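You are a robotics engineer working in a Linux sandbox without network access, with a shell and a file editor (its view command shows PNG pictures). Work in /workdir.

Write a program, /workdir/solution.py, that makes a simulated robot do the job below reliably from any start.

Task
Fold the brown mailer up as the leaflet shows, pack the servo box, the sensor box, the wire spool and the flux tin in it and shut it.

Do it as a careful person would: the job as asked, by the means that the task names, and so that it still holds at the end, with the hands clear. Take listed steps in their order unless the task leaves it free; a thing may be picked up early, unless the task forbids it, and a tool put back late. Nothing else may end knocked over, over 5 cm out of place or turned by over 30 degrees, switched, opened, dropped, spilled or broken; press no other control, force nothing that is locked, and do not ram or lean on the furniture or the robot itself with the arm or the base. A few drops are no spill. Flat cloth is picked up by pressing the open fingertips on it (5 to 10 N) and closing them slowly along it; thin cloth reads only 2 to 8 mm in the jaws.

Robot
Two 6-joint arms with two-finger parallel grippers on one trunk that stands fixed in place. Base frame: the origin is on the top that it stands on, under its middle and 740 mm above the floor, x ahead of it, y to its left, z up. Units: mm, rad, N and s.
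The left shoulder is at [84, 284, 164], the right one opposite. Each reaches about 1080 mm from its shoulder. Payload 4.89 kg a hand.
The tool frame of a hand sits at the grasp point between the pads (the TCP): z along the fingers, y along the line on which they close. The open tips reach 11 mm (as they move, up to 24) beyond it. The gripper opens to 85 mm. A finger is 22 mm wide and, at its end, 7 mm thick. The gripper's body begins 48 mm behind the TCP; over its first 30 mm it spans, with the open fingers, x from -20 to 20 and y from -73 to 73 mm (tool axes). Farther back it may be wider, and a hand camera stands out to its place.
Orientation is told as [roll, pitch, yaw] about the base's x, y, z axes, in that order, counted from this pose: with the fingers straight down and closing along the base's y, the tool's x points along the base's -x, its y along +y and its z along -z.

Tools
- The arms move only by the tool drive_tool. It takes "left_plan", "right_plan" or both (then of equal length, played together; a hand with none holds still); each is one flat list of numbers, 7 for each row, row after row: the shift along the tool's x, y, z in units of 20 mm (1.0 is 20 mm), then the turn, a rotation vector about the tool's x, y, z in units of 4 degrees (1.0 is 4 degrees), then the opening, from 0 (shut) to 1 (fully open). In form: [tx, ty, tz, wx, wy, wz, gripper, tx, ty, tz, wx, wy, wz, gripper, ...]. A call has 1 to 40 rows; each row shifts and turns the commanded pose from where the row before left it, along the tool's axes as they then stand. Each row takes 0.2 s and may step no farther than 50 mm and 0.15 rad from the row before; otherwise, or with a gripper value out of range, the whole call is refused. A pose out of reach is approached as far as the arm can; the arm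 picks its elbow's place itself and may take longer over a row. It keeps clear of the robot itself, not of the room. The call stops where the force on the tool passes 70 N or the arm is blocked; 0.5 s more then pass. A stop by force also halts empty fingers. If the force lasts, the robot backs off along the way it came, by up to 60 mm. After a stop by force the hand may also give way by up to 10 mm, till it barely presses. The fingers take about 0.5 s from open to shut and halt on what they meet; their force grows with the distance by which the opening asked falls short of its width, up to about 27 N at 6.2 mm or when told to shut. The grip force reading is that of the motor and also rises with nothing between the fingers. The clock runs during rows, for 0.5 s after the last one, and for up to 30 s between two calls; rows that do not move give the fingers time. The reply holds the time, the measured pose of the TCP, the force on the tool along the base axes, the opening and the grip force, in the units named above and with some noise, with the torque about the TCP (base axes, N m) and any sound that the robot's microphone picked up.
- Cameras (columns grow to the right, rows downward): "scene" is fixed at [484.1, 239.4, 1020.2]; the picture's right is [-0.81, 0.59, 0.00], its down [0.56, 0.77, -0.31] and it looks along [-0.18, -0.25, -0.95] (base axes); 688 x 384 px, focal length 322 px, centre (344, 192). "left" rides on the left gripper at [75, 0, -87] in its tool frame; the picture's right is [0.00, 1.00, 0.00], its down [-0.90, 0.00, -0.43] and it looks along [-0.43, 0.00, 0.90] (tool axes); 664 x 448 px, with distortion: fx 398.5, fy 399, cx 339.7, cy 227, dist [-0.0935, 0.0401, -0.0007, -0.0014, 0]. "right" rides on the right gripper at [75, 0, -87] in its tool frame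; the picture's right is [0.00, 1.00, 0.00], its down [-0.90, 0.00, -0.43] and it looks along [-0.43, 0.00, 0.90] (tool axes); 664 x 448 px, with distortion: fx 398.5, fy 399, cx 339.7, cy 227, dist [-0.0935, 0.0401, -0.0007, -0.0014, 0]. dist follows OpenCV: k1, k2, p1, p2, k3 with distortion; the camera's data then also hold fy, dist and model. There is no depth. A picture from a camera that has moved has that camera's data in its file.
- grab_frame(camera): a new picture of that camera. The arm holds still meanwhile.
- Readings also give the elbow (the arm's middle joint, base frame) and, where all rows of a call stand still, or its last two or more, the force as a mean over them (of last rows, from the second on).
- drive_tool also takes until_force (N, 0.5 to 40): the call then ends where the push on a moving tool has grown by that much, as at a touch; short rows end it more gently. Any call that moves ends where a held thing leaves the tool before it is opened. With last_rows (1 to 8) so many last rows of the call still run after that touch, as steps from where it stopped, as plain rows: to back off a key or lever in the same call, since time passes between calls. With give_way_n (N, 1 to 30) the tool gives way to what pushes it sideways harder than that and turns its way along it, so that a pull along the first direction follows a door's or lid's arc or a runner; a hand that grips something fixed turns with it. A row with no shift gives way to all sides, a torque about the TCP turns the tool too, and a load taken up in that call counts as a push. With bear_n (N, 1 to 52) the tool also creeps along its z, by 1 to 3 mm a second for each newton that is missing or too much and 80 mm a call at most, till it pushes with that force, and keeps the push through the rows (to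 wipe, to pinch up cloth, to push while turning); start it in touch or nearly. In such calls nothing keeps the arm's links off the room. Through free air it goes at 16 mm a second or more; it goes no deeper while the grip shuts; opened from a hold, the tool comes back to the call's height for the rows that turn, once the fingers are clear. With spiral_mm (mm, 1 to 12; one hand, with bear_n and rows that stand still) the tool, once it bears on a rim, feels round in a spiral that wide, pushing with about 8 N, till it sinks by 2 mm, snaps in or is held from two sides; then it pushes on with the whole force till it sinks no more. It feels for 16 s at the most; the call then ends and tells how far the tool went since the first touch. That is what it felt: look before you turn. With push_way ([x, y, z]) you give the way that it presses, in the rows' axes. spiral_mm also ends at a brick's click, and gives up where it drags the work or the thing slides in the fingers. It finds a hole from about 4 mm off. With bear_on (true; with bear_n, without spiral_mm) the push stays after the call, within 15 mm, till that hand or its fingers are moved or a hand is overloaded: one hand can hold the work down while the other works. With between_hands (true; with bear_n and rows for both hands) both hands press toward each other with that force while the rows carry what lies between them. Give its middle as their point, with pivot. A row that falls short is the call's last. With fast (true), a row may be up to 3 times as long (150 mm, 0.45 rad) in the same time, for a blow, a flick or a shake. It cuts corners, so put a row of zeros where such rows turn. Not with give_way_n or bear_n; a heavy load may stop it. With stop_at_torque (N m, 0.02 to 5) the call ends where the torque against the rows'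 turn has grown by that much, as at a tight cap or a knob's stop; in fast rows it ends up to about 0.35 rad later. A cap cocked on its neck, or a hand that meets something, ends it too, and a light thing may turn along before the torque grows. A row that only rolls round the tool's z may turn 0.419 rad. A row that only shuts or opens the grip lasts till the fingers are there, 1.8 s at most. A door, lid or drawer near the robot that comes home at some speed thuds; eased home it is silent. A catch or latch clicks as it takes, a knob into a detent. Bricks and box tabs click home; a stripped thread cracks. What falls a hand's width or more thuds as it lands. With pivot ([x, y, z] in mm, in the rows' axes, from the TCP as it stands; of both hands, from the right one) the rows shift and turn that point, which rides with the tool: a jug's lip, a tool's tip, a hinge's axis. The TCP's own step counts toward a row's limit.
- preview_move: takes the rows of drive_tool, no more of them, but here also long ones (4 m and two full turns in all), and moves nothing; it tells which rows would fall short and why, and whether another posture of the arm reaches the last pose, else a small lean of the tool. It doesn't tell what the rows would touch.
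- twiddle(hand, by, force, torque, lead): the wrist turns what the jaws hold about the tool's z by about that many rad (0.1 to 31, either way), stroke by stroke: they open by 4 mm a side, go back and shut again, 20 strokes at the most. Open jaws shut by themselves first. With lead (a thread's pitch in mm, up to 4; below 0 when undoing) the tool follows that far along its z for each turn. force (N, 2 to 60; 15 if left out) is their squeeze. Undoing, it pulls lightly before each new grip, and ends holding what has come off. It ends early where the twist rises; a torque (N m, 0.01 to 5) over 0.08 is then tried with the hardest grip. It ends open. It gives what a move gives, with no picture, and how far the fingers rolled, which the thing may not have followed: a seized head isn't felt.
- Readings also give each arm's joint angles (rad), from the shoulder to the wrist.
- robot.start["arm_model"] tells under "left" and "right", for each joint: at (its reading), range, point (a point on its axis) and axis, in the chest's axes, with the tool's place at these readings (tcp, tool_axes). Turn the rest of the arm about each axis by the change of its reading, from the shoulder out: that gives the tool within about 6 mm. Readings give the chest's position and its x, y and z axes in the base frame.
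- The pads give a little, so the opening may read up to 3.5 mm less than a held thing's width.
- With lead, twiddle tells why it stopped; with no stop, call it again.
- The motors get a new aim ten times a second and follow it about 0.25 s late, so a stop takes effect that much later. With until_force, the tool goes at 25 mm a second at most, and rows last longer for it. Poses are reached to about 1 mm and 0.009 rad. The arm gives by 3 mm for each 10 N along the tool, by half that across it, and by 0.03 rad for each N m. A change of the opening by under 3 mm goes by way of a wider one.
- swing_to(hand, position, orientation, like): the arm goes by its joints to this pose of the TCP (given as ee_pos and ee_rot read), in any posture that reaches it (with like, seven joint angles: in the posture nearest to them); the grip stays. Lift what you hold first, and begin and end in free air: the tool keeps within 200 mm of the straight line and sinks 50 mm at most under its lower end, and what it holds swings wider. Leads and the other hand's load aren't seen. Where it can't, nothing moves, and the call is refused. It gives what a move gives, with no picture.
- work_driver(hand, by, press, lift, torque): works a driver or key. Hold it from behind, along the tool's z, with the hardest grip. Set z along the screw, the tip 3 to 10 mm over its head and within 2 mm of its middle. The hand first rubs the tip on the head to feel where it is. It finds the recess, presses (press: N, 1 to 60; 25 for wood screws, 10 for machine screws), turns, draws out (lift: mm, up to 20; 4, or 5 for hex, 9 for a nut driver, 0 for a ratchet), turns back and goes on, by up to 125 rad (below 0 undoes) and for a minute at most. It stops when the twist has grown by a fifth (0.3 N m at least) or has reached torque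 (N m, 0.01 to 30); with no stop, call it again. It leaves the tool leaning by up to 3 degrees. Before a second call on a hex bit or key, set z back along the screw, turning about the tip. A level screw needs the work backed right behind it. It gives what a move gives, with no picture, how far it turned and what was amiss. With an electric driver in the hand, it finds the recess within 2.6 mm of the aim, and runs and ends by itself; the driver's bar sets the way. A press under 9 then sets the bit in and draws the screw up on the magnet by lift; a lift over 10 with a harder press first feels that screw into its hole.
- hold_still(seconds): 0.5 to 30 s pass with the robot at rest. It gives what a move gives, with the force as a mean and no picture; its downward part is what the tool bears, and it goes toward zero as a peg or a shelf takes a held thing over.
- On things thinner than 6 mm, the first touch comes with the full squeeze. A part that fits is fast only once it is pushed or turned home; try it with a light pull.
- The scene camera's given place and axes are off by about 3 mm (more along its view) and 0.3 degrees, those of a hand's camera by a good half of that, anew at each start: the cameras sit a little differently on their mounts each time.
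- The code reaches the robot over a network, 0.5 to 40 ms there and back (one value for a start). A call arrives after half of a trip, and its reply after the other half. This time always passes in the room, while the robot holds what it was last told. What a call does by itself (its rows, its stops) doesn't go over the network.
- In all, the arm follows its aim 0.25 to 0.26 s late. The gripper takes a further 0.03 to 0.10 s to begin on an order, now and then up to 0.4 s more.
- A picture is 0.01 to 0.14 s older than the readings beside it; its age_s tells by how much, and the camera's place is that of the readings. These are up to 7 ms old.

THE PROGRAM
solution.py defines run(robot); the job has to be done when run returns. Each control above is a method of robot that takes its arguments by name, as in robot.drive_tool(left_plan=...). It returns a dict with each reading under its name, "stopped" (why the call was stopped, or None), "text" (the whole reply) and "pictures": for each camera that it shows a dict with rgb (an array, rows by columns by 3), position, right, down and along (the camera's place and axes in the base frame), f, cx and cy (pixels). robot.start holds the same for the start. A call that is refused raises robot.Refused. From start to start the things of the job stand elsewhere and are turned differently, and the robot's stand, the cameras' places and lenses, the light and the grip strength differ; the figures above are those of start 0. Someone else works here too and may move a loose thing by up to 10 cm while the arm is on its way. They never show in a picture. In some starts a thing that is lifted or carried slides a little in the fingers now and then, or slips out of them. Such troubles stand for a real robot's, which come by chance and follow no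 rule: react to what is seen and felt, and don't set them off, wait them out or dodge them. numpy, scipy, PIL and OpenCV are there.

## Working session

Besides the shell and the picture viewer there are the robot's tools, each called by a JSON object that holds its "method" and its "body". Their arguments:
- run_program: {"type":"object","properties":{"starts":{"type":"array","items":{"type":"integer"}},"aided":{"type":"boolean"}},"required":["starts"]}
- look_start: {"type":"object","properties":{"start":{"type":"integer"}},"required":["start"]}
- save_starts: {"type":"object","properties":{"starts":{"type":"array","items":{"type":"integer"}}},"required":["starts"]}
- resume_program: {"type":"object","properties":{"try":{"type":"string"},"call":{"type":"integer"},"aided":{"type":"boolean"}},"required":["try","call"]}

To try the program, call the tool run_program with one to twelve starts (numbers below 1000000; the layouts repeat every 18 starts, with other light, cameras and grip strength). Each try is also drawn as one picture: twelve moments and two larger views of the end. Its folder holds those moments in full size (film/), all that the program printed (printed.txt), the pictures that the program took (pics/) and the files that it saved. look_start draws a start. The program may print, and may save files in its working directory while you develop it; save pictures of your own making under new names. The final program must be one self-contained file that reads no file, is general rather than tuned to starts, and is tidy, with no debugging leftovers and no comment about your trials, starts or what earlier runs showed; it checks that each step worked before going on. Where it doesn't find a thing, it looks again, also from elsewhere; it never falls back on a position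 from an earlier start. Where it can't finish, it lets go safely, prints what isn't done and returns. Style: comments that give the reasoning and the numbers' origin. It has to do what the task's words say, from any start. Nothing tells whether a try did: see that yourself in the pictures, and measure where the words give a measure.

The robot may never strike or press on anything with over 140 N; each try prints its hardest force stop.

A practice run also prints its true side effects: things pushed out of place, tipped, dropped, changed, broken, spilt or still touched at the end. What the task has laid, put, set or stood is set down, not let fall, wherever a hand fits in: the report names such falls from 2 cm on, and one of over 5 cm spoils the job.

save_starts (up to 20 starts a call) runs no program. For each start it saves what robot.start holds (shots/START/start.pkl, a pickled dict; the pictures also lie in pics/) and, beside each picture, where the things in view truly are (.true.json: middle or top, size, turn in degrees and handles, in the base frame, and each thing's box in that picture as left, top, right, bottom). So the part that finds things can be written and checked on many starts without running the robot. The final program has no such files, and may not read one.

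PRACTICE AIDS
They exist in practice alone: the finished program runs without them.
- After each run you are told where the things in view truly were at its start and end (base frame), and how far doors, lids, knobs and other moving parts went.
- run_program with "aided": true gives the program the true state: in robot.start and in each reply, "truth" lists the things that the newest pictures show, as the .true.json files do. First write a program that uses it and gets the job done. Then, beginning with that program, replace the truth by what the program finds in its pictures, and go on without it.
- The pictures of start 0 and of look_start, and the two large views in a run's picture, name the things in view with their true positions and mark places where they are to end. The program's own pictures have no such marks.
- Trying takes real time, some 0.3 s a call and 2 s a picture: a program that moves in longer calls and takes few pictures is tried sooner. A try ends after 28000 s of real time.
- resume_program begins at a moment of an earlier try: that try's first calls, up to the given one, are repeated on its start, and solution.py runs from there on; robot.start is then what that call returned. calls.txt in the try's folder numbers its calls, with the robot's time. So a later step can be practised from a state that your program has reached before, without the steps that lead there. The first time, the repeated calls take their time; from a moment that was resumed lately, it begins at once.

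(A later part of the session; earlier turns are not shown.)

```bash
cd /workdir && sed -n 1,330p src/60_moves.py
```

```text
# ---------------------------------------------------------------------------- moves
TIP = np.array([11.0, 4.7, 23.8])  # half width, half thickness and reach of the shut fingertips


# A crease that is held for some seconds keeps this share of its bend and springs back by the rest.
SET_SHARE = 0.59
GRIP_HEIGHT = 5.0  # of the fingertips above the foot of a thing that they pick up


class Move:
    """One way for one hand to do a piece of work, as key poses in the mailer's frame. It comes
    in from free air at the first key and is back in free air at the last.

    A key is (position, axes, folds): folds are the crease angles that the mailer has then."""

    def __init__(self, keys, opening=0.0, touches=(), cost=0.0, clamps=False, **details):
        self.p, self.R = np.array([k[0] for k in keys]), np.array([k[1] for k in keys])
        self.folds = [k[2] for k in keys]
        self.openings = np.broadcast_to(opening, len(keys))
        self.opening, self.touches, self.cost, self.clamps = self.openings.max(), touches, cost, clamps
        self.snug = 0.0  # how much the gripper's balls overstate it in a place where it is known to fit
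        self.newtons = 7.0  # about how hard it pushes
        self.entry = self.p, self.R  # differs for a hold that moves its panel once it has it
        self.__dict__.update(details)

    def poses(self, mailer, entering=False):
        return list(zip(*mailer.to_base(*(self.entry if entering else (self.p, self.R)))))


def card_slack(slabs, p, R, opening, touches=()):
    """By how much a gripper keeps more than its due gap from the card and the table. Its pads
    are left out for the panels that they are meant to touch, and for those that lie flat."""
    balls, radii = place_gripper(p, R, opening)
    raised = {name: slab for name, slab in slabs.items() if slab.corners()[:, 2].max() > CARD}
    free = [slab for name, slab in raised.items() if name not in touches]
    touched = [slab for name, slab in raised.items() if name in touches]
    heights = balls[..., 2] - radii
    return np.minimum.reduce([slab_gap(free, balls, radii) - CARD_GAP,
                              slab_gap(touched, balls[..., PAD_BALLS:, :], radii[PAD_BALLS:]),
                              heights[..., PAD_BALLS:].min(-1) - CARD - CARD_GAP,
                              10 * (heights.min(-1) + 1.5)])


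def tip_against(R, point, way, opening=0.0, finger=0):
    """The TCP position at which the fingertips, pushing that way, just touch a point: both of
    them shut, or one (at plus or minus y) of the open hand."""
    along, half = R.T[:2] @ way, TIP[:2] / [1, 1 + abs(finger)]
    corner = R[:, :2] @ (half * np.tanh(4 * along))
    corner += way * (half @ np.abs(along) - corner @ way)
    return point - corner - R @ [0, finger * (opening / 2 + half[1]), tip_reach(opening)]


def flap_tool(outward, lean=0.0, sideways=0.0, spin=0.0):
    """Tool axes for work on a flap: the flat side of the fingers faces the flap, the wrist
    leans away from it and sideways along its crease."""
    out = heading(outward)
    return turn(np.cross(EZ, out), lean) @ turn(out, sideways) @ tool_axes(outward + spin)


def pushing(folds, slab, way, edge, R, overlap, rides, *finger):
    """The key at which the fingers push a panel at the point edge of its free rim, reaching
    past the rim by overlap. If the rim rides on fingers that stand steeper than the panel,
    the overlap is taken along them."""
    rim, inward = slab.at(*edge, -CARD / 2), slab.axes[:, 2]
    along = slab.axes[:, :2] @ way
    if rides and R[:, 2] @ inward < 0:
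        across = np.cross(along, inward)
        along = -unit(R[:, 2] - across * (R[:, 2] @ across))
        inward = np.cross(across, along)
    return tip_against(R, rim - overlap * along, inward, *finger), R, folds


def backed_off(key, by, folds=None):
    """The key moved by a vector, or by a distance back along the fingers."""
    p, R, own = key
    return p + (by if np.ndim(by) else -by * R[:, 2]), R, folds or own


def pressing(tips, R, opening, cost, folds=None, touches=()):
    key = tips - tip_reach(opening) * R[:, 2], R, folds
    above = backed_off(key, 8 * EZ)
    return Move([backed_off(above, 90), backed_off(above, 30), above, key], opening, touches, cost)


def presses(name, xs, ys, opening):
    """Ways to hold the blank by pressing a panel on the table with both fingertips, which are
    spread so that it cannot swivel round them. They keep out of the slots at the floor's ends."""
    moves, panel = [], fold_up(FLAT)[name]
    for x, y, side, lean in itertools.product(xs, ys, range(0, 360, 30), (0, 15, -15, 28, -28, 40, -40)):
        R = tool_axes(side, lean, side)
        tips = np.array([x, y, CARD + TIP[0] * abs(np.sin(np.radians(lean)))])
        both = tips[:2] + np.outer(SIDES, R[:2, 1]) * opening / 2
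        if (both @ panel.normals.T - panel.offsets).max() < -12 and np.abs(np.abs(both[:, 0]) - SIDE_X).min() > 23:
            moves.append(pressing(tips, R, opening, abs(lean) / 20))
    return moves


def clamps(points, along, opening, leans=(0, 15, 30, -15, -30)):
    """Ways to hold the mailer by gripping an upright wall that runs along a heading, with the fingertips
    at one of some points."""
    moves = []
    for point, camera, lean in itertools.product(points, (0, 180), leans):
        R = tool_axes(along + camera, lean, along)
        key = point - TIP[2] * R[:, 2], R, None
        moves.append(Move([backed_off(key, 100), backed_off(key, 55), backed_off(key, 15), key], opening,
                          cost=abs(lean) / 25, clamps=True))
    return moves


def ear_clamps(folds, s):
    """The back wall sags under the lid, and then its ears stand too high for a side flap to be rolled over them.
    These holds take it by one ear and set it just short of upright: past that, the flap would jam on it."""
    holds, crease = clamps([(s * EAR_X, y, 24) for y in (26, 36)], 90, 24, (0, -10, -20, -30, -40)), np.array([0, WALL_Y, CARD / 2])
    sags = turn(EX, folds["back"] - 90), turn(EX, BACK_HELD - 90)
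    for hold in holds:
        hold.entry, (hold.p, hold.R) = [(crease + (hold.p - crease) @ sag.T, sag @ hold.R) for sag in sags]
    return holds


BACK_HELD = 88.3
ON_FLOOR = presses("floor", (-54, -27, 0, 27, 54), (-28, 0, 28), 54)
ON_SIDE_FLAPS = [hold for s in SIDES for hold in presses(("inner", s), (s * 185,), (-10, 10), 54)]
ON_LID = presses("lid", (-30, 0, 30), (180, 200), 54)
ON_FRONT = clamps([(x, -WALL_Y, 28) for x in (-50, -28, 28, 50)], 0, 26)
ON_DOUBLE_WALL = {s: clamps([(s * DOUBLE_WALL_X, y, 28) for y in (0, -20, 20)], 90, 36) for s in SIDES}


def picks(folds, names, edges, angle, newtons):
    """Ways to start a flap that lies flat: the fingertips press on its rim, toward its crease
    (or pair of creases), and take it up by friction. The lift itself is done by feel."""
    moves, out = [], np.array([*PANELS[names[-1]][2], 0.0])
    outward, raised = np.degrees(np.arctan2(out[1], out[0])), {**folds, **{n: angle / len(names) for n in names}}
    crease = np.mean([PANELS[n][1] for n in names], 0)
    for edge, sideways, spin in itertools.product(edges, (0, 12, -12, 24, -24), (0, 180)):
        R = flap_tool(outward, 0, sideways, spin)
        low = np.array([0, 0, TIP[1] * abs(np.sin(np.radians(sideways)))]) - TIP[2] * R[:, 2] + TIP[0] * out
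        start = np.array([*edge, 0.0]) + low + 6 * out + 6 * EZ, R, folds
        end = fold_up(raised)[names[-1]].at(*edge, -CARD / 2) + low, R, raised
        free = backed_off(end, 28 * out)
        moves.append(Move([backed_off(start, 60 * EZ), start, end, free, backed_off(free, 40 * EZ)], touches=names,
                          cost=abs(sideways) / 12, angle=angle, out=out, radius=(edge - crease) @ out[:2], newtons=newtons))
    return moves


def between(folds, changes, count):
    """So many steps of folds, ending at the changed ones."""
    return [{**folds, **{name: folds[name] + t * (angle - folds[name]) for name, angle in changes.items()}}
            for t in np.arange(1, count + 1) / count]


def with_clear_entry(moves):
    """On its way in a hand must not come down on a rim, the place of which is known to about 5 mm.
    So it comes in farther from its flap if that helps, or not at all."""
    raised = [slab for slab in fold_up(moves[0].folds[0]).values() if slab.corners()[:, 2].max() > CARD]
    p, R = np.array([move.p[:3] for move in moves]), np.array([move.R[:1] for move in moves])
    shifts = np.array([0, 4, 8, 12])[:, None, None] * unit(p[:, 1] - p[:, 2])
    lines = np.linspace(p[:, 0], p[:, 1], 7, axis=1) + shifts[:, :, None]
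    gaps = np.minimum(slab_gap(raised, *place_gripper(lines, R, moves[0].openings[0])).min(-1), 10)
    for i, move in enumerate(moves):
        move.p[:2] += shifts[gaps[:, i].argmax(), i]
        move.cost += (10 - gaps[:, i].max()) / 2
    return [move for move, gap in zip(moves, gaps.max(0)) if gap > min(5, gaps.max() - 1)]


def sweeps(stages, peak, ways, touches, rides=True, heights=None, leave=16, turn_within=1.8, opening=0.0):
    """Moves that push a flap through a list of stages, each (folds, the panel pushed, how far
    from the flap's rim), and pause at the peak one. Each way is (a point of the rim, the
    tool's axes at the start and at the peak, a cost)."""
    slabs = [fold_up(folds)[name] for folds, name, _ in stages]
    way = PANELS[stages[0][1]][2]
    first_push, last_push = slabs[0].axes[:, 2], slabs[-1].axes[:, 2]
    normals = np.array([slab.axes[:, 2] for slab in slabs])
    turned = np.r_[0, np.cumsum(length(np.diff(normals, axis=0)))]
    turned = np.minimum(turned / min(turn_within, 0.75 * turned[peak]), 1)
    moves = []
    for edge, first, last, cost in ways:
        twist = Rotation.from_matrix(last @ first.T).as_rotvec()
        tools = Rotation.from_rotvec(turned[:, None] * twist).as_matrix() @ first
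        finger = -np.sign(first[:2, 1] @ way) if opening else 0
        keys = [pushing(folds, slab, way, edge, R, overlap, rides, opening, finger)
                for (folds, _, overlap), slab, R in zip(stages, slabs, tools)]
        if heights is not None:
            keys = [(p * [1, 1, 0] + EZ * (h + TIP @ np.abs(R[2])), R, folds) for (p, R, folds), h in zip(keys, heights)]
        near = backed_off(keys[0], -16 * unit(first_push * [1, 1, 0] if first_push[2] > 0 else first_push))
        free = backed_off(keys[-1], -leave * last_push)
        moves.append(Move([backed_off(near, 60), near] + keys + [free, backed_off(free, 70)], opening, touches,
                          cost=cost, peak=peak + 2))
    return with_clear_entry(moves)


def stages_of(name, overlap, folds, changes, count, last_overlap=None):
    overlaps = np.linspace(overlap, overlap if last_overlap is None else last_overlap, count + 1)[1:]
    return [(f, name, o) for f, o in zip(between(folds, changes, count), overlaps)]


# A wall stays upright only after it was bent to 150 degrees. From 135 on its ears meet the side
# flaps and have to bend backward, which takes 11 N; the arm gives by 3 degrees' worth under that.
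WALL_OVERBEND, EARS_FOULED = 153.0, -30.0


def overbent(folds, wall):
    return {**folds, wall: WALL_OVERBEND, **{(wall + " ear", s): EARS_FOULED for s in SIDES}}


def sprung_back(folds, before):
    return {name: SET_SHARE * angle if angle != before[name] else angle for name, angle in folds.items()}


def front_pushes(folds):
    """At the end the fingertips slide toward the crease, so that they press nearly straight down."""
    over, peak = {**folds, "front": 130}, overbent(folds, "front")
    there = [(folds, "front", 11)] + stages_of("front", 11, folds, over, 8) + stages_of("front", 11, over, peak, 3, 19)
    back = stages_of("front", 19, peak, sprung_back(peak, folds), 4, 11)
    ways = [((x, -WALL_Y - WALL_HEIGHT), *[flap_tool(-90, lean, sideways, spin)] * 2, abs(sideways) / 12 + abs(lean - 15) / 20)
            for x, lean, sideways, spin in itertools.product((-50, -30, 30, 50), (0, 15, 30), (0, 20, -20), (0, 180))]
    return sweeps(there + back, len(there) - 1, ways, ["front"])


LID_STOPPED = 82.0  # how steep the lid stands while it leans on the holding hand


def _lid_raised(folds, count, angle):
    """A push on the far end of a chain of panels bends the crease with the longest lever, and the
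    others only give a little."""
    loaded = {**folds, "back": folds["back"] + 12, "lid": folds["lid"] + 9, "tuck": folds["tuck"] + 4}
    return [(folds, "tuck", 15), (loaded, "tuck", 15)] + stages_of("tuck", 15, loaded, {**loaded, "back": angle}, count)


def _lid_ways(leans, spins):
    return [((x, TUCK_END), flap_tool(90, lean, sideways, spin), flap_tool(90, last_lean, sideways, spin),
             abs(sideways) / 20 + abs(x) / 40)
            for x, (lean, last_lean), sideways, spin in itertools.product((0, -35, 35), leans, (0, 20, -20), spins)]


def back_raises(folds):
    """The back wall is raised by the lid and the tuck flap on it."""
    there = _lid_raised(folds, 8, 92)
    back = stages_of("tuck", 15, there[-1][0], {**folds, "back": SET_SHARE * 92}, 4)
    return sweeps(there + back, len(there) - 1, _lid_ways(((0, 0), (12, 12), (25, 25)), (0, 180)), ["tuck", "lid"])


def back_overbends(folds):
    """The fingertips stand the lid up, slide down it and overbend the wall itself. The holding hand
    stops the lid meanwhile, so that it is bent backward and stays out of the way from then on."""
    there = _lid_raised(folds, 3, 84)
    up, slid = there[-1][0], {**folds, "back": 96, "lid": -4}
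    over = {**slid, "back": 130, "lid": LID_STOPPED - 130}
    peak = {**overbent(folds, "back"), "lid": LID_STOPPED - WALL_OVERBEND}
    rest = sprung_back(peak, folds)
    eased = {**rest, "back": 120}
    there += ([({**up, "back": 88, "lid": 6}, "lid", 58), ({**slid, "back": 92, "lid": 2}, "lid", 110), (slid, "back", 174)]
              + stages_of("back", 174, slid, over, 3) + stages_of("back", 174, over, peak, 3, 184))
    back = (stages_of("back", 184, peak, eased, 3, 174) + [(eased, "lid", 130)] + stages_of("lid", 70, eased, rest, 3))
    return sweeps(there + back, len(there) - 1, _lid_ways(((25, 38), (38, 38), (25, 46), (38, 46)), (0, 30, -30, 90, -90)),
                  ["tuck", "lid", "back"], leave=50)


def lid_stops(folds):
    """Ways to press on the floor with shut fingers so that the lid meets the hand at about that steepness."""
    holds = []
    for x, y, camera, lean, side in itertools.product((-40, 0, 40), (-21, -14, -7, 0), range(-150, 0, 30), (15, 22, 30), (-60, -90, -120)):
        R = tool_axes(camera, lean, side)
        holds.append(pressing(np.array([x, y, CARD + TIP[:2] @ np.abs(R[2, :2])]), R, 0.0, lean / 40))
    balls = place_gripper(np.array([h.p[3] for h in holds]), np.array([h.R[3] for h in holds]), 0.0)
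    gaps = [slab_gap([slabs[name] for name in ("back", "lid", "tuck")], *balls)
            for slabs in (fold_up({**folds, "back": 150, "lid": steep - 150}) for steep in LID_STOPPED + np.array([-20, -10, 0, 10]))]
    return [hold for hold, gap in zip(holds, np.transpose(gaps)) if gap[:3].min() > 0 > gap[3]]


def ear_pushes(folds, name, angle=150):
    """An ear is pushed low down. At first the fingertips rise, so that it does not dig into the floor;
    then they sink, or it would pull its wall over backward."""
    s, toward, peak = name[1], np.sign(PANELS[name][1][1]), {**folds, name: angle}
    stages = ([(folds, name, 13)] + stages_of(name, 13, folds, peak, 10)
              + stages_of(name, 13, peak, sprung_back(peak, folds), 3))
    out, inward = (0 if s > 0 else 180), -s * toward
    leans = [(lean, aside) * 2 for lean, aside in ((0, 0), (15, 0), (28, 0), (40, 0), (20, 50), (20, -50))]
    leans += [(lean, 0, 25, 45) for lean in (0, 20, 35)]
    ways = [((s * 141.5, toward * 74), tool_axes(side, lean, out + inward * aside), tool_axes(side, last_lean, out + inward * last_aside),
             (lean + last_lean) / 60) for (lean, aside, last_lean, last_aside), side in itertools.product(leans, range(0, 360, 30))]
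    return sweeps(stages, 10, ways, [name], rides=False, heights=[11, 11, 12, 14, 17, 20, 20, *np.linspace(18, 8, 7)])


ROLL_OPENING, ASTRIDE = 56.0, 34.0


def _side_raised(folds, s, count):
    outer, top, inner = ("outer", s), ("top", s), ("inner", s)
    loaded = {**folds, outer: max(folds[outer], 12) + 2, top: folds[top] + 6, inner: folds[inner] + 5}
    return [(loaded, inner, 14)] + stages_of(inner, 14, loaded, {outer: 90}, count)


def side_raises(folds, s):
    """The side flap comes up about its innermost crease till it meets the ears."""
    there = _side_raised(folds, s, 6)
    back = stages_of(("inner", s), 14, there[-1][0], sprung_back(there[-1][0], folds), 3)
    ways = [((s * INNER_END, y), *[flap_tool(90 - 90 * s, lean, s * sideways, spin) for lean in (30, last_lean)],
             abs(sideways) / 12 + abs(y) / 12)
            for y, last_lean, sideways, spin in itertools.product((0, -12), (0, 15), (0, 12, 24, -12), (0, 180))]
    return sweeps(there + back, len(there) - 1, ways, [("inner", s), ("top", s)])


def side_rolls(folds, s):
    """The inner finger of the open hand rolls the flap over the ears and down into the box. Pushed close to
    its creases, the flap bends at the first of them as far as it can; as it sinks, the finger drags toward
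    its rim, which keeps the outer wall drawn in. Then the hand stands astride the double wall."""
    top, inner = ("top", s), ("inner", s)
    there = [(folds, inner, 14)] + _side_raised(folds, s, 3)
    for changes, overlaps, count in (({top: 92, inner: 14}, (14, 28), 5), ({top: 97, inner: 56}, (28, 8), 5)):
        there += stages_of(inner, overlaps[0], there[-1][0], changes, count, overlaps[1])
    ways = [((s * INNER_END, y), *[turn(EX, sideways) @ tool_axes(camera, lean, 90 - 90 * s) for lean in (first_lean, 0)],
             abs(sideways) / 12 + abs(y) / 12)
            for y, first_lean, sideways, camera in itertools.product((0, -10), (30, 20), (0, 10, 20, -10), (90, -90))]
    moves = []
    for move in sweeps(there, len(there) - 1, ways, [], turn_within=3.3, opening=ROLL_OPENING):
        keys = list(zip(move.p, move.R, move.folds))[:move.peak + 1]
        moves.append(_with_pinch(keys, [ROLL_OPENING] * len(keys), s, move.cost, move.peak))
    return moves


def _astride(s, y, R, height, opening):
    """The TCP position at which the outer finger lies on the outer wall, its tip at that height."""
    tips = np.array([s * (SIDE_X + CARD / 2 + 1 - opening / 2), y, height + TIP[0] * abs(R[2, 0])])
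    return tips - tip_reach(opening) * R[:, 2]


def _with_pinch(keys, openings, s, cost, peak):
    """A roll's last keys: astride the double wall, shut on it, rubbed down it, and pressing on its top."""
    (p, R, folds), astride = keys[-1], min(openings[-1], ASTRIDE)
```

```bash
cd /workdir && sed -n 330,622p src/60_moves.py
```

```text
    (p, R, folds), astride = keys[-1], min(openings[-1], ASTRIDE)
    y, home = p[1] + TIP[2] * R[1, 2], {**folds, ("top", s): 90, ("inner", s): 90}
    pinch = _astride(s, y, R, 12, 11), R, home
    top = np.array([s * (DOUBLE_WALL_X - 3), y, BOX_HEIGHT + 3 + TIP[0] * abs(R[2, 0])]) - TIP[2] * R[:, 2], R, home
    tail = [(_astride(s, y, R, 12, astride), R, folds), pinch, backed_off(pinch, -7.5 * EZ), backed_off(top, 10), top, backed_off(top, 30)]
    return Move(keys + tail, openings + [astride, 11, ASTRIDE, ASTRIDE, 0, 0], double_wall(s), cost, peak=peak)


def side_rerolls(folds, s):
    """A side flap that has sprung out again lies over the ears like a hook. The outer finger of the leaning hand stands
    the wall up while the inner one passes over the hook. That one then takes it down right beside its apex: pushed
    farther out, it would bend at its last crease alone, and the tabs would stay above their slots."""
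    outer, wide, narrow, moves = ("outer", s), 80.0, 13.0, []
    stages = [folds] + between(folds, {outer: 90}, 4)
    tops = [fold_up(f)[outer].at(s * TOP_X, 0) for f in stages]
    # Stages, where the outer fingertip is (out and up), the hand's lean as a share of the first one, and its opening.
    course = [(f, abs(top[0]), top[2] - 9, 1, wide) for f, top in zip(stages, tops)]
    course += [(stages[-1], SIDE_X, height, 1, opening) for height, opening in np.linspace((51, wide), (55, narrow), 10)[1:-1]]
    course += [({**stages[-1], ("top", s): top, ("inner", s): 70}, SIDE_X, height, share, narrow)
               for top, height, share in ((60, 55, 1), (80, 52, 0.5), (92, 48, 0))]
    for y, sideways, camera, lean in itertools.product((0, -10), (0, 10, 20, -10), (90, -90), (30, 22)):
        keys = []
        for f, wall, height, share, opening in course:
            R = turn(EX, sideways) @ tool_axes(camera, share * lean, 90 - 90 * s)
            finger = R[:, 1] * np.sign(s * R[0, 1]) * opening / 2
            tip = np.array([s * (wall + CARD / 2 + 1), y, height + TIP[0] * abs(R[2, 0])])
            keys.append((tip - finger - tip_reach(opening) * R[:, 2], R, f))
        near = backed_off(keys[0], 12 * s * EX)
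        moves.append(_with_pinch([backed_off(near, 70), near] + keys, [wide, wide] + [stage[-1] for stage in course], s,
                                 abs(sideways) / 12 + abs(y) / 12, len(keys) + 1))
    return with_clear_entry(moves)


def wall_top_holds(s):
    """Ways to hold the box beside the lid's way: both fingertips press on the outer edge of a double wall."""
    holds = []
    for y, lean, camera in itertools.product((-15, 0, 15), (22, 30), (0, 180)):
        R, out = tool_axes(camera, lean, 90 - 90 * s), turn(s * EY, lean) @ (s * EX)
        holds.append(pressing(np.array([s * (SIDE_X + 0.8), y, BOX_HEIGHT - 0.7]) + 4.5 * out, R, 64.0, (lean - 22) / 10))
    return holds


def tuck_grip(folds, x, sideways, spin):
    """The key at which the fingers, coming over its rim, lie flat on the tuck flap."""
    tuck = fold_up(folds)["tuck"]
    R = tuck.axes @ turn(EZ, sideways) @ np.column_stack([EX, EZ, -EY]) @ turn(EZ, spin)
    return tuck.at(x, TUCK_Y + 12 + TIP[0] * abs(np.sin(np.radians(sideways)))) - TIP[2] * R[:, 2], R, folds


def tuck_clamps(folds):
    """Ways to keep the lid from swinging, by gripping its tuck flap."""
    keys = [(tuck_grip(folds, x, sideways, spin), abs(sideways) / 25)
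            for x, sideways, spin in itertools.product((0, -40, 40), (0, 15, -15, 30, -30), (0, 180))]
    return [Move([backed_off(key, 105), backed_off(key, 60), backed_off(key, 15), key], 48.0, cost=cost, clamps=True)
            for key, cost in keys]


WING_OVERBEND, TUCK_BEND = 158.0, 102.0


def wing_pushes(folds, s):
    """A wing slips past the double wall only if it springs back to no less than a right angle."""
    name = "wing", s
    peak = {**folds, name: WING_OVERBEND}
    stages = [(folds, name, 13)] + stages_of(name, 13, folds, peak, 10) + stages_of(name, 13, peak, sprung_back(peak, folds), 3)
    out, reclined = 90 - 90 * s, turn(EX, (folds["back"] + folds["lid"] - 90) / 2)
    ways = [((s * 132, 180), reclined @ tool_axes(side, lean, out), tool_axes(side, last_lean, out - s * aside), (lean + last_lean - 60) / 40)
            for lean, last_lean, aside, side in itertools.product((25, 45), (35, 50), (20, 50, 80), range(0, 360, 30))]
    return sweeps(stages, 10, ways, [name], leave=22)


def tuck_bends(folds):
    """The gripped tuck flap is turned about its crease. It is not overbent: its spring is what keeps the lid shut."""
    peak = {**folds, "tuck": TUCK_BEND}
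    stages = [folds] + between(folds, peak, 7) + between(peak, sprung_back(peak, folds), 3)
    moves = []
    for x, sideways, spin in itertools.product((0, -30, 30), (0, 20, -20), (0, 180)):
        keys = [tuck_grip(f, x, sideways, spin) for f in stages]
        keys = [backed_off(keys[0], 105), backed_off(keys[0], 60)] + keys + [backed_off(keys[-1], 60), backed_off(keys[-1], 90)]
        moves.append(Move(keys, [48.0] * 3 + [24.0] * (len(keys) - 3), ["tuck"], abs(sideways) / 20 + abs(x) / 40, peak=9))
    return moves


SHUT_OPENING, TUCK_ENTRY = 46.0, 119.0


def lid_sweeps(folds):
    """The front fingertip draws the lid along by its tuck flap, till the rear one bears on the lid. From there
    on the two hold the corner between them at a fixed angle and turn with it: the flap's rim clears the front
    wall only if it is bent by 104 degrees or more. Once it is in, the rear finger presses the lid down alone."""
    start, stages, moves = folds["lid"], [], []
    corners = [(start, folds["tuck"], 12), (min(start + 14, max(start, 24)), folds["tuck"] + 10, 12)]
    corners += [(max(lid, start), *tuck) for lid, *tuck in ((25, 82, 15), (36, 100, 17), (45, TUCK_ENTRY, 17))]
    corners += [(lid, TUCK_ENTRY, 17) for lid in (54, 62, 70)]
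    for first, second in zip(corners, corners[1:]):
        for lid, tuck, overlap in np.linspace(first, second, int(np.ceil(max(second[0] - first[0], 1) / 12)) + 1)[bool(stages):]:
            stages.append(({**folds, "lid": lid, "tuck": tuck}, overlap))
    closing = [({**folds, "lid": lid, "tuck": tuck}, lean) for lid, tuck, lean in ((70, 103, 25), (80, 97, 22), (90, 90, 20))]
    tucks, lids = [fold_up(f)["tuck"] for f, _ in stages], [fold_up(f)["lid"] for f, _ in closing]
    for x, sideways, camera in itertools.product((0, -25, 25), (0, 12, -12), (0, 180)):
        def tool(lean):
            return turn(EY, sideways) @ tool_axes(camera, lean, -90)
        front = -np.sign(tool(0)[1, 1])
        keys = [pushing(f, tuck, (0, 1), (x, TUCK_END), tool(max(f["lid"] - 45, 0)), overlap, False, SHUT_OPENING, front)
                for (f, overlap), tuck in zip(stages, tucks)]
        keys += [(tip_against(tool(lean), lid.at(x, TUCK_Y - 22, -CARD / 2), lid.axes[:, 2], SHUT_OPENING, -front), tool(lean), f)
                 for (f, lean), lid in zip(closing, lids)]
        near = backed_off(keys[0], 16 * unit(tucks[0].axes[:, 2] * [0, -1, -1]))
        moves.append(Move([backed_off(near, 60), near] + keys + [backed_off(keys[-1], 60 * EZ)], SHUT_OPENING,
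                          ["tuck", "lid", "front"], abs(sideways) / 12 + abs(x) / 30))
    return with_clear_entry(moves)


LID_PLAY = 4.0  # mm; the front of a lid that is pressed home stands no higher than this above the walls


def lid_presses(folds):
    """The shut fingertips come down on the lid, a little behind the tuck flap's crease."""
    point, moves = fold_up(folds)["lid"].at(0, TUCK_Y - 20, -CARD / 2), []
    for camera, lean in itertools.product(range(0, 360, 45), (0, 15, -15)):
        R = tool_axes(camera, lean, camera)
        key = tip_against(R, point, -EZ), R, folds
        moves.append(Move([backed_off(key, by * EZ) for by in (80, 30, LID_PLAY, 0)], 0.0, ["lid", "tuck"], abs(lean) / 15))
    return moves


def stowings(folds, thing):
    """Ways to lower a thing, held GRIP_HEIGHT above its foot, to its spot on the floor. Where the lid stands too
    close, the hand leans a little to the front; fingers that close from front and back then need more room there."""
    moves = []
    for camera, lean in itertools.product((0, 180) if thing.round else (90, -90), (0, 4) if thing.round else (0, 4, 8)):
        R = turn(EX, lean) @ tool_axes(camera)
        foot = np.array([*thing.spot, CARD + thing.size[1] / 2 * np.sin(np.radians(lean))]) + 0.8 * lean * thing.round * EY
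        key = foot - (GRIP_HEIGHT + tip_reach(thing.width)) * R[:, 2], R, folds
        moves.append(Move([backed_off(key, by * EZ) for by in (110, 70, 8, 0)], thing.width + 7, cost=lean / 3, snug=10.0))
    return moves


def tilted(p, R, s):
    """A pose that rides along as the mailer is tipped by 8 degrees to lift one side flap off the table."""
    edge, tip = np.array([-s * SIDE_X, 0, 0]), turn(-s * EY, 8)
    return edge + (p - edge) @ tip.T, tip @ R


def usable(holds, stages, leaning=()):
    """The card slack of holds that come in before some stages, stay through them and leave after them."""
    p, R = np.array([h.p for h in holds]), np.array([h.R for h in holds])
    openings, slack = np.array([h.opening for h in holds]), np.full(len(holds), 1e3)
    for folds, key in [(f, 3) for f in stages[::2]] + [(f, k) for f in (stages[-1], stages[0]) for k in (2, 1, 0)]:
        slabs = {name: slab for name, slab in fold_up(folds).items() if key < 3 or name not in leaning}
        for width in np.unique(openings):
            alive = (slack > 0) & (openings == width)
            slack[alive] = np.minimum(slack[alive], card_slack(slabs, p[alive, key], R[alive, key], width))
    return slack


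def swivel_costs(moves, holds):
    """Fingertips that only press on the blank resist about 1 N m, so they should be in line with the push."""
    def tips(some, key):
        return np.array([m.p[key] + TIP[2] * m.R[key, :, 2] for m in some])

    ways = unit((tips(moves, 2) - tips(moves, 1)) * [1, 1, 0] + 1e-6)
    torques = np.cross(ways[:, None], tips(holds, 3) - tips(moves, 2)[:, None])[..., 2] * [[m.newtons] for m in moves]
    return (torques / 600) ** 2 * [not hold.clamps for hold in holds]


class Choice:
    """Moves of one kind, with their costs and a few of their keys for a first sifting."""

    def __init__(self, moves, costs, keys):
        self.moves, self.costs, self.opening = moves, costs, max(m.opening for m in moves)
        self.p, self.R = np.array([m.p[keys] for m in moves]), np.array([m.R[keys] for m in moves])

    def sift(self, room, mailer, hand, among):
        """Rough merits (minus infinity where a move is ruled out) and the arm's balls."""
        merit, among = np.full(len(self.moves), -np.inf), np.flatnonzero(among)
        q, reach = inverse_kinematics(hand, *mailer.to_base(self.p[among], self.R[among]))
        among, q = among[reach.min(1) > 0], q[reach.min(1) > 0]
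        slack, balls, radii = room.arm_slack(hand, q, self.opening, rough=True)
        merit[among] = comfort(slack.min(1) + 3) - self.costs[among]
        return merit, dict(zip(among, balls)), radii


class Task:
    """The moves of a working hand and, if it needs one, the holds that go with them. Whatever
    does not depend on where the mailer stands is worked out here, once."""

    def __init__(self, moves, holds=(), leaning=(), tilt=0, fetch_from=None):
        self.held, self.tilt, self.fetch_from, self.work, self.holds = bool(holds), tilt, fetch_from, None, None
        self.stages, openings, touches = moves[0].folds, moves[0].openings, moves[0].touches
        p, R = np.array([m.p for m in moves]), np.array([m.R for m in moves])
        slack = np.full(len(moves), 1e3)
        for k, folds in enumerate(self.stages):
            alive = slack > 0
            slack[alive] = np.minimum(slack[alive], 
                                      card_slack(fold_up(folds), p[alive, k], R[alive, k], openings[k], touches) + moves[0].snug)
        keys = np.unique(np.linspace(0, len(self.stages) - 1, 5).astype(int))
        self.work = self._choice(moves, slack, keys)
        self.rims = np.array([rim_points(folds) for folds in self.stages])
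        self.swept = np.vstack(self.rims[keys])
        self.ideal = -self.work.costs.min() if self.work else -np.inf
        if holds and self.work:
            self._match_holds(holds, leaning)

    @staticmethod
    def _choice(moves, slack, keys):
        costs = np.array([m.cost for m in moves]) + np.maximum(5 - slack, 0)
        return Choice([m for m, s in zip(moves, slack) if s > 0], costs[slack > 0], keys) if slack.max() > 0 else None

    def shake(self, rng, by):
        """Blur the costs, so that a way that has failed is not chosen over and over."""
        for choice in filter(None, (self.work, self.holds)):
            choice.costs = choice.costs + rng.uniform(-by, by, len(choice.costs))

    def _match_holds(self, holds, leaning):
        self.holds = self._choice(holds, usable(holds, self.stages, leaning), [3])
        if self.holds:
            holder, radii = place_gripper(self.holds.p[:, 0], self.holds.R[:, 0], self.holds.opening, rough=True)
            worker, own = place_gripper(np.array([m.p[::2] for m in self.work.moves]),
                                        np.array([m.R[::2] for m in self.work.moves]), self.work.opening, rough=True)
            self.pair_slack = np.array([ball_gap(w.reshape(-1, 3), np.tile(own, len(w)), holder, radii)
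                                        for w in worker]) - HANDS_GAP + 3
            self.pair_costs = swivel_costs(self.work.moves, self.holds.moves)
            self.ideal = (comfort(self.pair_slack) - self.pair_costs - self.work.costs[:, None] - self.holds.costs).max()

    def staff(self, room, mailer, holding=None, hands=HANDS):
        """The best (merit, hand, move, hold) with the mailer standing so, or None. A hand that
        is already holding the mailer is gladly left where it is."""
        if not self.work or (self.held and not self.holds):
            return None
        rims = mailer.origin + self.swept @ mailer.axes.T
        if room.card_slack(rims) < -8:
            return None
        options = [option for hand in hands for option in self._options(room, mailer, hand, holding)]
        options.sort(key=lambda option: -option[0])
        best, checked = None, {}

        def check(hand, move, rims):
            if (hand, move) not in checked:
                p, R = move.entry
                if move.clamps:
                    last = move.p[-1:], move.R[-1:]
                    p, R = (np.concatenate(a) for a in zip((p, R), tilted(*last, self.tilt), last))
                slack, q, balls, radii = room.pose_slack(hand, *mailer.to_base(p, R), move.opening)
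                links = mailer.from_base(balls[:, -len(LINK_RADII):])
                slack = np.minimum(slack, ball_gap(links, LINK_RADII, rims, np.zeros(rims.shape[-2])))
                unbroken = np.abs(np.diff(q, axis=0)).max() < 2  # no joint may wrap round its stop
                checked[hand, move] = (slack.min() if unbroken else -1), balls, radii
            return checked[hand, move]

        for rough, cost, hand, move, hold in options[:30]:
            if best and rough <= best[0] + 1:
                break
            slack, balls, radii = check(hand, move, self.rims)
            merit = comfort(slack) - cost
            if hold and slack > 0:
                hold_slack, hold_balls, hold_radii = check(OTHER[hand], hold, self.swept)
                gaps = np.r_[ball_gap(balls, radii, hold_balls[-1], hold_radii), ball_gap(balls[-1], radii, hold_balls, hold_radii)]
                merit += comfort(hold_slack) + comfort(gaps.min() - HANDS_GAP)
            if np.isfinite(merit) and (best is None or merit > best[0]):
                best = float(merit), hand, move, hold
        haul = 0 if self.fetch_from is None else max(length(mailer.origin - self.fetch_from) - 450, 0)
        return best and (best[0] - 8 * shoulder_block(rims) - haul / 30, *best[1:])

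    def _options(self, room, mailer, hand, holding):
        """The most promising (rough merit, cost, hand, move, hold) for one working hand."""
        work, holds = self.work, self.holds
        merit, work_balls, radii = work.sift(room, mailer, hand, np.ones(len(work.moves), bool))
        if not self.held:
            return [(m, work.costs[i], hand, work.moves[i], None) for i, m in enumerate(merit) if np.isfinite(m)]
        fitting = (self.pair_slack[np.isfinite(merit)] > 0).any(0)
        if not fitting.any():
            return []
        tips = mailer.origin + (holds.p[:, 0] + 20 * holds.R[:, 0, :, 2]) @ mailer.axes.T
        hold_merit, hold_balls, _ = holds.sift(room, mailer, OTHER[hand], fitting & (room.on_table(tips) > 35))
        kept = 2.5 * np.array([holding == (OTHER[hand], h) for h in holds.moves])
        pairs = merit[:, None] + hold_merit + kept + comfort(self.pair_slack) - self.pair_costs
        best = np.argsort(-pairs, axis=None)[:200]
        rows, columns = np.unravel_index(best[np.isfinite(pairs.flat[best])], pairs.shape)
        if not len(rows):
            return []
        gaps = ball_gap(np.array([work_balls[i] for i in rows]), radii, np.array([hold_balls[j] for j in columns]), radii).min(1)
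        totals = pairs[rows, columns] - comfort(self.pair_slack[rows, columns]) + comfort(gaps - HANDS_GAP + 3)
        return [(total, work.costs[i] + holds.costs[j] + self.pair_costs[i, j] - kept[j], hand, work.moves[i], holds.moves[j])
                for total, i, j in zip(totals, rows, columns) if np.isfinite(total)]


def comfort(slack):
    """A merit for slack: none of it rules a way out, more than 15 mm brings nothing more."""
    return np.where(slack > 0, np.minimum(slack - 15, 0) / 3, -np.inf)
```

```bash
cd /workdir && cat dev/dry.sh dev/dry2.py; cat dev/h.py
```

```text
#!/bin/sh
cd /workdir; cat src/*.py > /tmp/dry_src.py
for k in "$@"; do echo $k; done | xargs -P2 -I{} sh -c 'OMP_NUM_THREADS=1 OPENBLAS_NUM_THREADS=1 timeout 400 python3 dev/dry2.py {} > /tmp/dry_{}.txt 2>&1'
for k in "$@"; do echo "== $k: slides $(grep -c slide /tmp/dry_$k.txt) troubles $(grep -c '(the\|(no' /tmp/dry_$k.txt) trees $(grep -c trees /tmp/dry_$k.txt) $(grep -h 'Not fin\|Error' /tmp/dry_$k.txt) $(tail -1 /tmp/dry_$k.txt)"; done
# kinematic dry run of the whole job: perception is stubbed with the expected outcome
import sys,time,os,pickle,json; sys.path[:0]=['/workdir','/workdir/dev']
import numpy as np, types
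S=types.ModuleType('solution'); sys.modules['solution']=S
exec(compile(''.join(open('/workdir/src/'+f).read() for f in sorted(os.listdir('/workdir/src'))),'/tmp/dry_src.py','exec'),S.__dict__)
x0=open('/workdir/dev/x0.py').read(); exec(x0[x0.index('def wall('):x0.index('class Spy')],S.__dict__)
import fake
np.set_printoptions(precision=1,suppress=True,linewidth=200)
start=int(sys.argv[1]); robot=fake.Fake(S,start); T={t['name']:t for t in robot.start['truth']}; robot.l['text']=''; robot.start['text']=''
def hs(seconds): robot.l=dict(robot.l,time=robot.l['time']+seconds); return robot.l
robot.hold_still=hs; robot.preview_move=lambda **k:dict(text="")
L,W,J=S.Lookout,S.Worker,S.Job; t0=time.process_time(); pics=[0]
class V:
    def without(s,p): return s
def view(b,camera,picture=None):
    v=V(); v.camera=camera; pics[0]+=1
    if camera!='scene':
        p,R=b.arms.aim[camera]; v.eye=p+R@S.CAMERA_PLACE; v.axes=S.CAMERA_AXES@R.T; B=[b.arms.balls(h) for h in S.HANDS]; v.B=np.vstack([B[0][0],B[1][0],S.MAST_BALLS[:,:3]]),np.r_[B[0][1],B[1][1],S.MAST_BALLS[:,3]]
    return v
L.view=view
def refined(views,state,expected,spread,reaches=0):
    I=np.diag(spread**-2.); r=S.Rims(state)
    for v in views:
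        rays=S.unit(r.points-v.eye); I=I+r.promise(v.camera,v.eye,v.axes,(abs(rays@v.axes[:2].T)<(rays@v.axes[2])[:,None]*S.CAMERA_FIELD).all(1)&~S.hidden(v.eye,rays,*v.B))
    return S.Fit(state,I,S.sigmas(I),1.)
S.refined=refined
def judge(b,views,guesses,limits,spread):
    f=refined(views,guesses[0],0,spread)
    if VERB: print('     view',len(views),views[-1].camera,f.sigma[:3],[round(f.sigma[S.SLOT[n]],1) for n in limits])
    return f
L.judge=judge; L.of_mailer=lambda b,v:v; S.fitted=lambda views,G,l,sp:refined(views,G[0],0,sp); S.borne_out=lambda *a:True; VERB=len(sys.argv)>2
def find_room(b,views,margin):
    k=start%18; r=S.true_room(k); b.leaflet=r.things[0]; bd=S.LAY[k][2]; b.board=S.Slab([*bd[:2],4],S.turn(S.EZ,bd[2]),S.centred(S.BOARD),4)
    tb=S.Slab(r.table.at(425,600),r.table.axes,S.centred(S.TABLE),0.); b.room=S.Room(tb,S.walls_by(tb,np.array(S.LAY[k][1]),np.array(bd)),[r.things[0].grown(margin),r.things[1].grown(margin/4)]); b.mailer=S.Mailer(*S.LAY[k][0]); return True
L.find_room=find_room
def note(b,view,things=None,enough=0):
    for i,t in enumerate(b.things):
        if t.place is None:
            t.place=np.r_[T[t.name]['centre'][:2],T[t.name]['yaw']] if t.name in T else np.r_[b.board.at(*[(50,60),(-50,60),(50,-60),(-50,-60)][i])[:2],0]
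    return things or b.things
L.note_things=note; S.Thing.slide_in=lambda *a:0
W.press=lambda *a,**k:None
S.Arms.force=lambda s,h:np.zeros(3)
want=[3.]; wd=S.Arms.width
S.Arms.width=lambda s,h:wd(s,h) or want[0]
bo=W.bring_out
def bring_out(b,t): was=t.place; bo(b,t); want[0]=3.; print("   brought out",was,t.place,b.grasp)
W.bring_out=bring_out
pk=J.pack
def pack(b,t):
    pk(b,t); want[0]=3.; print('   t=%.0f cpu=%.0f'%(b.arms.reply['time'],time.process_time()-t0))
J.pack=pack
pu=W.pick_up
def pick_up(b,t,g,h):
    want[0]=g[0][2]
    try: pu(b,t,g,h)
    except S.Trouble: want[0]=3.; raise
so=W.stow
def stow(b,*a):
    try: so(b,*a)
    finally: want[0]=3.
W.stow=stow
W.pick_up=pick_up
def pick(b,h,m): b.arms.drive(h,m.poses(b.mailer)[1:],step=10)
W.pick=pick
la=J.latch
def latch(b,h,m,s): la(b,h,m,s); b.clicked[s]=True
J.latch=latch
sl=W.slide
def slide(b,h,g,c): print('   slide',h,'clamp' if g.clamps else 'drag',c[0],c[-1],len(c)); sl(b,h,g,c)
W.slide=slide
pr=W.prepare
def tl(b,h,m): b.arms.drive(h,m.poses(b.mailer)[1:2]); return True
W.try_lid=tl; L.might_be=lambda b,a:np.zeros(len(a),bool)
bt=S.Route.by_trees
def by_trees(r):
    t=time.process_time(); p=bt(r); print('      trees',r.hand,r.ends*57.3 if not p else '',r.end_slack,p and len(p),'%.1fs'%(time.process_time()-t)); return p
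S.Route.by_trees=by_trees
def prepare(b,task):
    st=task.staff(b.room,b.mailer,b.holding); print('   t=%.0f cpu=%.0f'%(b.arms.reply['time'],time.process_time()-t0),st and '%.1f/%.1f %s'%(st[0],task.ideal,st[1]),end=' '); return pr(b,task)
W.prepare=prepare
S.run(robot); print('END t=%.0f cpu=%.0f pics=%d'%(robot.l['time'],time.process_time()-t0,pics[0]))

# ======== dev harness
import time, pickle, traceback, builtins, os, resource
np.set_printoptions(precision=1,suppress=True,linewidth=220)
TN={'front':'front wall','back':'back wall','lid':'lid','tuck':'tuck flap'}
for s_,w_ in ((1,'right'),(-1,'left')):
    for a_,b_ in (('front ear','front ear'),('back ear','back ear'),('wing','lid wing'),('outer','outer wall'),('top','wall top'),('inner','inner wall')): TN[a_,s_]=w_+' '+b_
SHORT={k:(k if isinstance(k,str) else ''.join(w[0] for w in k[0].split())+'+-'[k[1]<0]) for k in TN}
class Enough(BaseException): pass
class Spy:
    def __init__(s,robot):
        s.r=robot; s.start=robot.start; s.Refused=robot.Refused; s.T={}; s.seen=set(); s.note(robot.start); s.b=None; s.n=0; s.told={}; s.h='left'; s.t=robot.start['time']; s.f=open('rows.txt','w')
    def note(s,l):
        s.seen=set()
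        for t in l.get('truth',[]): s.T[t['name']]=t; s.seen.add(t['name'])
        return l
    def folds(s): return ' '.join('%s=%d'%(SHORT[k],s.T['brown mailer '+n]['now']) for k,n in TN.items() if 'brown mailer '+n in s.T and s.told.get(k,0)!=round(s.T['brown mailer '+n]['now']) and not s.told.update({k:round(s.T['brown mailer '+n]['now'])}))
    def __getattr__(s,name):
        f=getattr(s.r,name)
        def g(**k):
            if s.t>STOP_T: raise Enough()
            l=s.note(f(**k)); s.n+=1; s.t=l.get('time',s.t)
            if name=='preview_move' and 'fall short' in l['text']: print('    PREVIEW',l['text'][:400].replace('\n',' '))
            if name in('drive_tool','hold_still'):
                h=s.h='left' if 'left_plan' in k else 'right' if 'right_plan' in k else s.h; m=s.b.mailer or Mailer(0,0,0); t=s.T.get('brown mailer',{})
                F=np.array(l.get(h+'_mean force',l[h+'_force']))
                builtins.print(' #%d %s t%.0f'%(s.n,h[0],l['time']),m.from_base(np.array(l[h+'_ee_pos'])),'F',F@m.axes,'w%.1f'%l[h+'_gripper_width'],s.folds(),'H',np.array(l[OTHER[h]+'_force'])@m.axes,m.from_base(np.array(t.get('centre',[0,0,0])))[:2],'%.0f'%wrap(t.get('yaw',0)-m.yaw),t.get('tilt') or '',(l['stopped'] or '')[:110],[x for x in l['text'].split('\n') if 'lick' in x or 'hear' in x or 'thud' in x] or '',file=s.f,flush=True)
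            return l
        return g
_run=run
def run(robot):
    global print
    f=open('log.txt','w'); spy=Spy(robot); recs=[]; t0=time.time()
    def print(*a):
        for o in (f,spy.f): builtins.print('[%d t%.0f]'%(spy.n,spy.t),*a,file=o,flush=True)
    def true_mailer(b):
        t=spy.T.get('brown mailer')
        return t and Mailer(t['centre'][0],t['centre'][1],t['yaw'],{**b.mailer.folds,**{k:spy.T['brown mailer '+n]['now'] for k,n in TN.items() if 'brown mailer '+n in spy.seen}})
    def compare(b,tag,names=()):
        m=true_mailer(b)
        if not m: return print('   ',tag,b.mailer.place,' '.join('%s=%.0f'%(SHORT[k],b.mailer.folds[k]) for k in names))
        e=np.r_[m.from_base(b.mailer.origin)[:2],wrap(b.mailer.yaw-m.yaw)]; d={k:b.mailer.folds[k]-m.folds[k] for k in TN}
        fast=[k for k in held_fast(m.folds) if k in held_fast(b.mailer.folds)]
        bad=length(e[:2])>4 or abs(e[2])>2.5 or any(abs(d[k])>10 for k in TN if k not in fast)
        print('   ',tag,'err',e,' '.join('%s=%.0f(%+.0f)'%(SHORT[k],m.folds[k],d[k]) for k in TN if k in names or abs(d[k])>4 and k not in fast),'BAD' if bad else '')
        if bad and OVERRIDE: b.adopt(state_of(m))
    def wrap_method(cls,name):
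        def deco(g):
            old=getattr(cls,name); setattr(cls,name,lambda *a,**k:g(old,*a,**k))
        return deco
    @wrap_method(Lookout,'__init__')
    def _(old,b,r): spy.b=b; b.mailer=None; old(b,r)
    @wrap_method(Lookout,'view')
    def _(old,b,camera,picture=None):
        v=old(b,camera,picture); B=[b.arms.balls(h) for h in HANDS]
        v.rec=dict(call=0 if picture else spy.n,camera=camera,balls=np.vstack([B[0][0],B[1][0]]).astype('f4'),radii=np.r_[B[0][1],B[1][1]].astype('f4'),mount=b.mounts[camera].copy(),truth=[spy.T[n] for n in spy.seen],leaflet=b.leaflet and b.leaflet.corners(),board=b.board and b.board.corners(4),pose=b.arms.pose(camera) if camera!='scene' else None)
        recs.append(('view',v.rec)); return v
    @wrap_method(Lookout,'judge')
    def _(old,b,views,guesses,limits,spread):
        t=time.process_time(); fit=old(b,views,guesses,limits,spread); m=true_mailer(b)
        recs.append(('judge',dict(views=[v.rec for v in views],guesses=guesses,limits=limits,spread=spread,state=fit.state,truth=m and state_of(m))))
        print('      judge',[v.rec['call'] for v in views],views[-1].camera,'match %.2f stray %.2f'%(fit.match,stray_share(views,fit.state)),'sig',fit.sigma[:3],[round(float(fit.sigma[SLOT[n]]),1) for n in limits],'%.1fs'%(time.process_time()-t)); return fit
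    @wrap_method(Lookout,'look')
    def _(old,b,outcomes=({},),limits=None,**k):
        try: old(b,outcomes,limits,**k)
        except Trouble as e:
            print('    LOOK FAILED',e)
            if not OVERRIDE: raise
        compare(b,'look',list(limits or ()))
    @wrap_method(Lookout,'glance')
    def _(old,b,hand):
        was=b.mailer.place
        prior=state_of(b.mailer)
        try: return old(b,hand)
        finally:
            m=true_mailer(b); recs.append(('glance',dict(view=[r for k,r in recs if k=='view'][-1],prior=prior,truth=m and state_of(m))))
            compare(b,'glance %s moved %s'%(last_match[0],b.mailer.place-was))
    global borne_out
    last_match=['']; old_borne=borne_out
    def borne_out(views,fit,match): last_match[0]='m%.2f s%.2f'%(fit.match,stray_share(views,fit.state)); return old_borne(views,fit,match)
    @wrap_method(Lookout,'find_room')
    def _(old,b,views,margin):
        r=old(b,views,margin); T=spy.T; ax=lambda s:np.degrees(np.arctan2(s.axes[1,0],s.axes[0,0]))
        tr=lambda key:[(np.array(t['centre'][:2]),t['yaw']) for n,t in T.items() if key in n and 'centre' in t][:1]
        print('    room',r,'table',b.room.table.origin[:2],'%.0f'%ax(b.room.table),'leaflet',(b.leaflet.origin+96*heading(ax(b.leaflet)+90))[:2],'%.0f'%ax(b.leaflet),tr('leaflet'),'board',b.board.origin[:2],'%.0f'%ax(b.board),tr('board'),'blank',b.mailer.place); return r
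    @wrap_method(Lookout,'calibrate')
    def _(old,b):
        old(b); print('    mounts',*[np.round(b.mounts[h]*[1,1,1,10,10,10],1) for h in HANDS]); compare(b,'calibrated')
    @wrap_method(Lookout,'note_things')
    def _(old,b,view,things=None,enough=SEEN):
        found=old(b,view,things,enough); out=[]
        for t in things or b.things:
            T=spy.T.get(t.name)
            if t in found: out.append('%s %s'%(t.name[:4],'%s/%s'%(t.place,t.foot) if not T else np.r_[t.place[:2]-T['centre'][:2],0 if t.round else wrap(t.place[2]-T['yaw'],180),t.foot+t.height/2-T['centre'][2]]))
            elif things: out.append(t.name[:4]+' MISSED')
            if things and T and t.foot==CARD: out.append('in box at %s %.0f'%(true_mailer(b).from_base(np.array(T['centre'])),wrap(T['yaw']-b.mailer.yaw,180)))
        print('    things',view.rec['call'],view.camera,*out); return found
    @wrap_method(Thing,'slide_in')
    def _(old,t,view,p,R):
        r=old(t,view,p,R); T=spy.T.get(t.name); print('    slide_in',r,T and (np.array(T['centre'])-p)@R); return r
    @wrap_method(Lookout,'might_be')
    def _(old,b,a): n=spy.n; r=old(b,a); print('    might_be',r,'calls',spy.n-n); return r
    @wrap_method(Worker,'slide')
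    def _(old,b,h,g,c): print('  slide',h,'clamp' if g.clamps else 'drag',c[0],c[-1],len(c)); old(b,h,g,c)
    @wrap_method(Worker,'bring_out')
    def _(old,b,t): was=t.place; old(b,t); print('  brought out',was,t.place,b.grasp[1:])
    @wrap_method(Worker,'prepare')
    def _(old,b,task):
        h,m=old(b,task); o=b.holding and b.holding[1]
        print('  prepared',h,m.p[2],m.R[2][:,2]*100,'hold',o and (o.p[3],o.R[3][:,2]*100),'cpu %.0f real %.0f mem %d'%(time.process_time(),time.time()-t0,resource.getrusage(0).ru_maxrss/1e3)); return h,m
    @wrap_method(Job,'stand_clear')
    def _(old,b):
        old(b); spy.grab_frame(camera='scene'); print('FINAL',' '.join('%s=%d'%(SHORT[k],spy.T['brown mailer '+n]['now']) for k,n in TN.items() if 'brown mailer '+n in spy.T))
    try: (RUN or _run)(spy)
    except Enough: print('ENOUGH')
    except Exception: print('CRASH',traceback.format_exc())
    print('END cpu %.0f real %.0f'%(time.process_time(),time.time()-t0),os.getpid(),os.cpu_count())
    pickle.dump(recs,open('recs.pkl','wb'))
```

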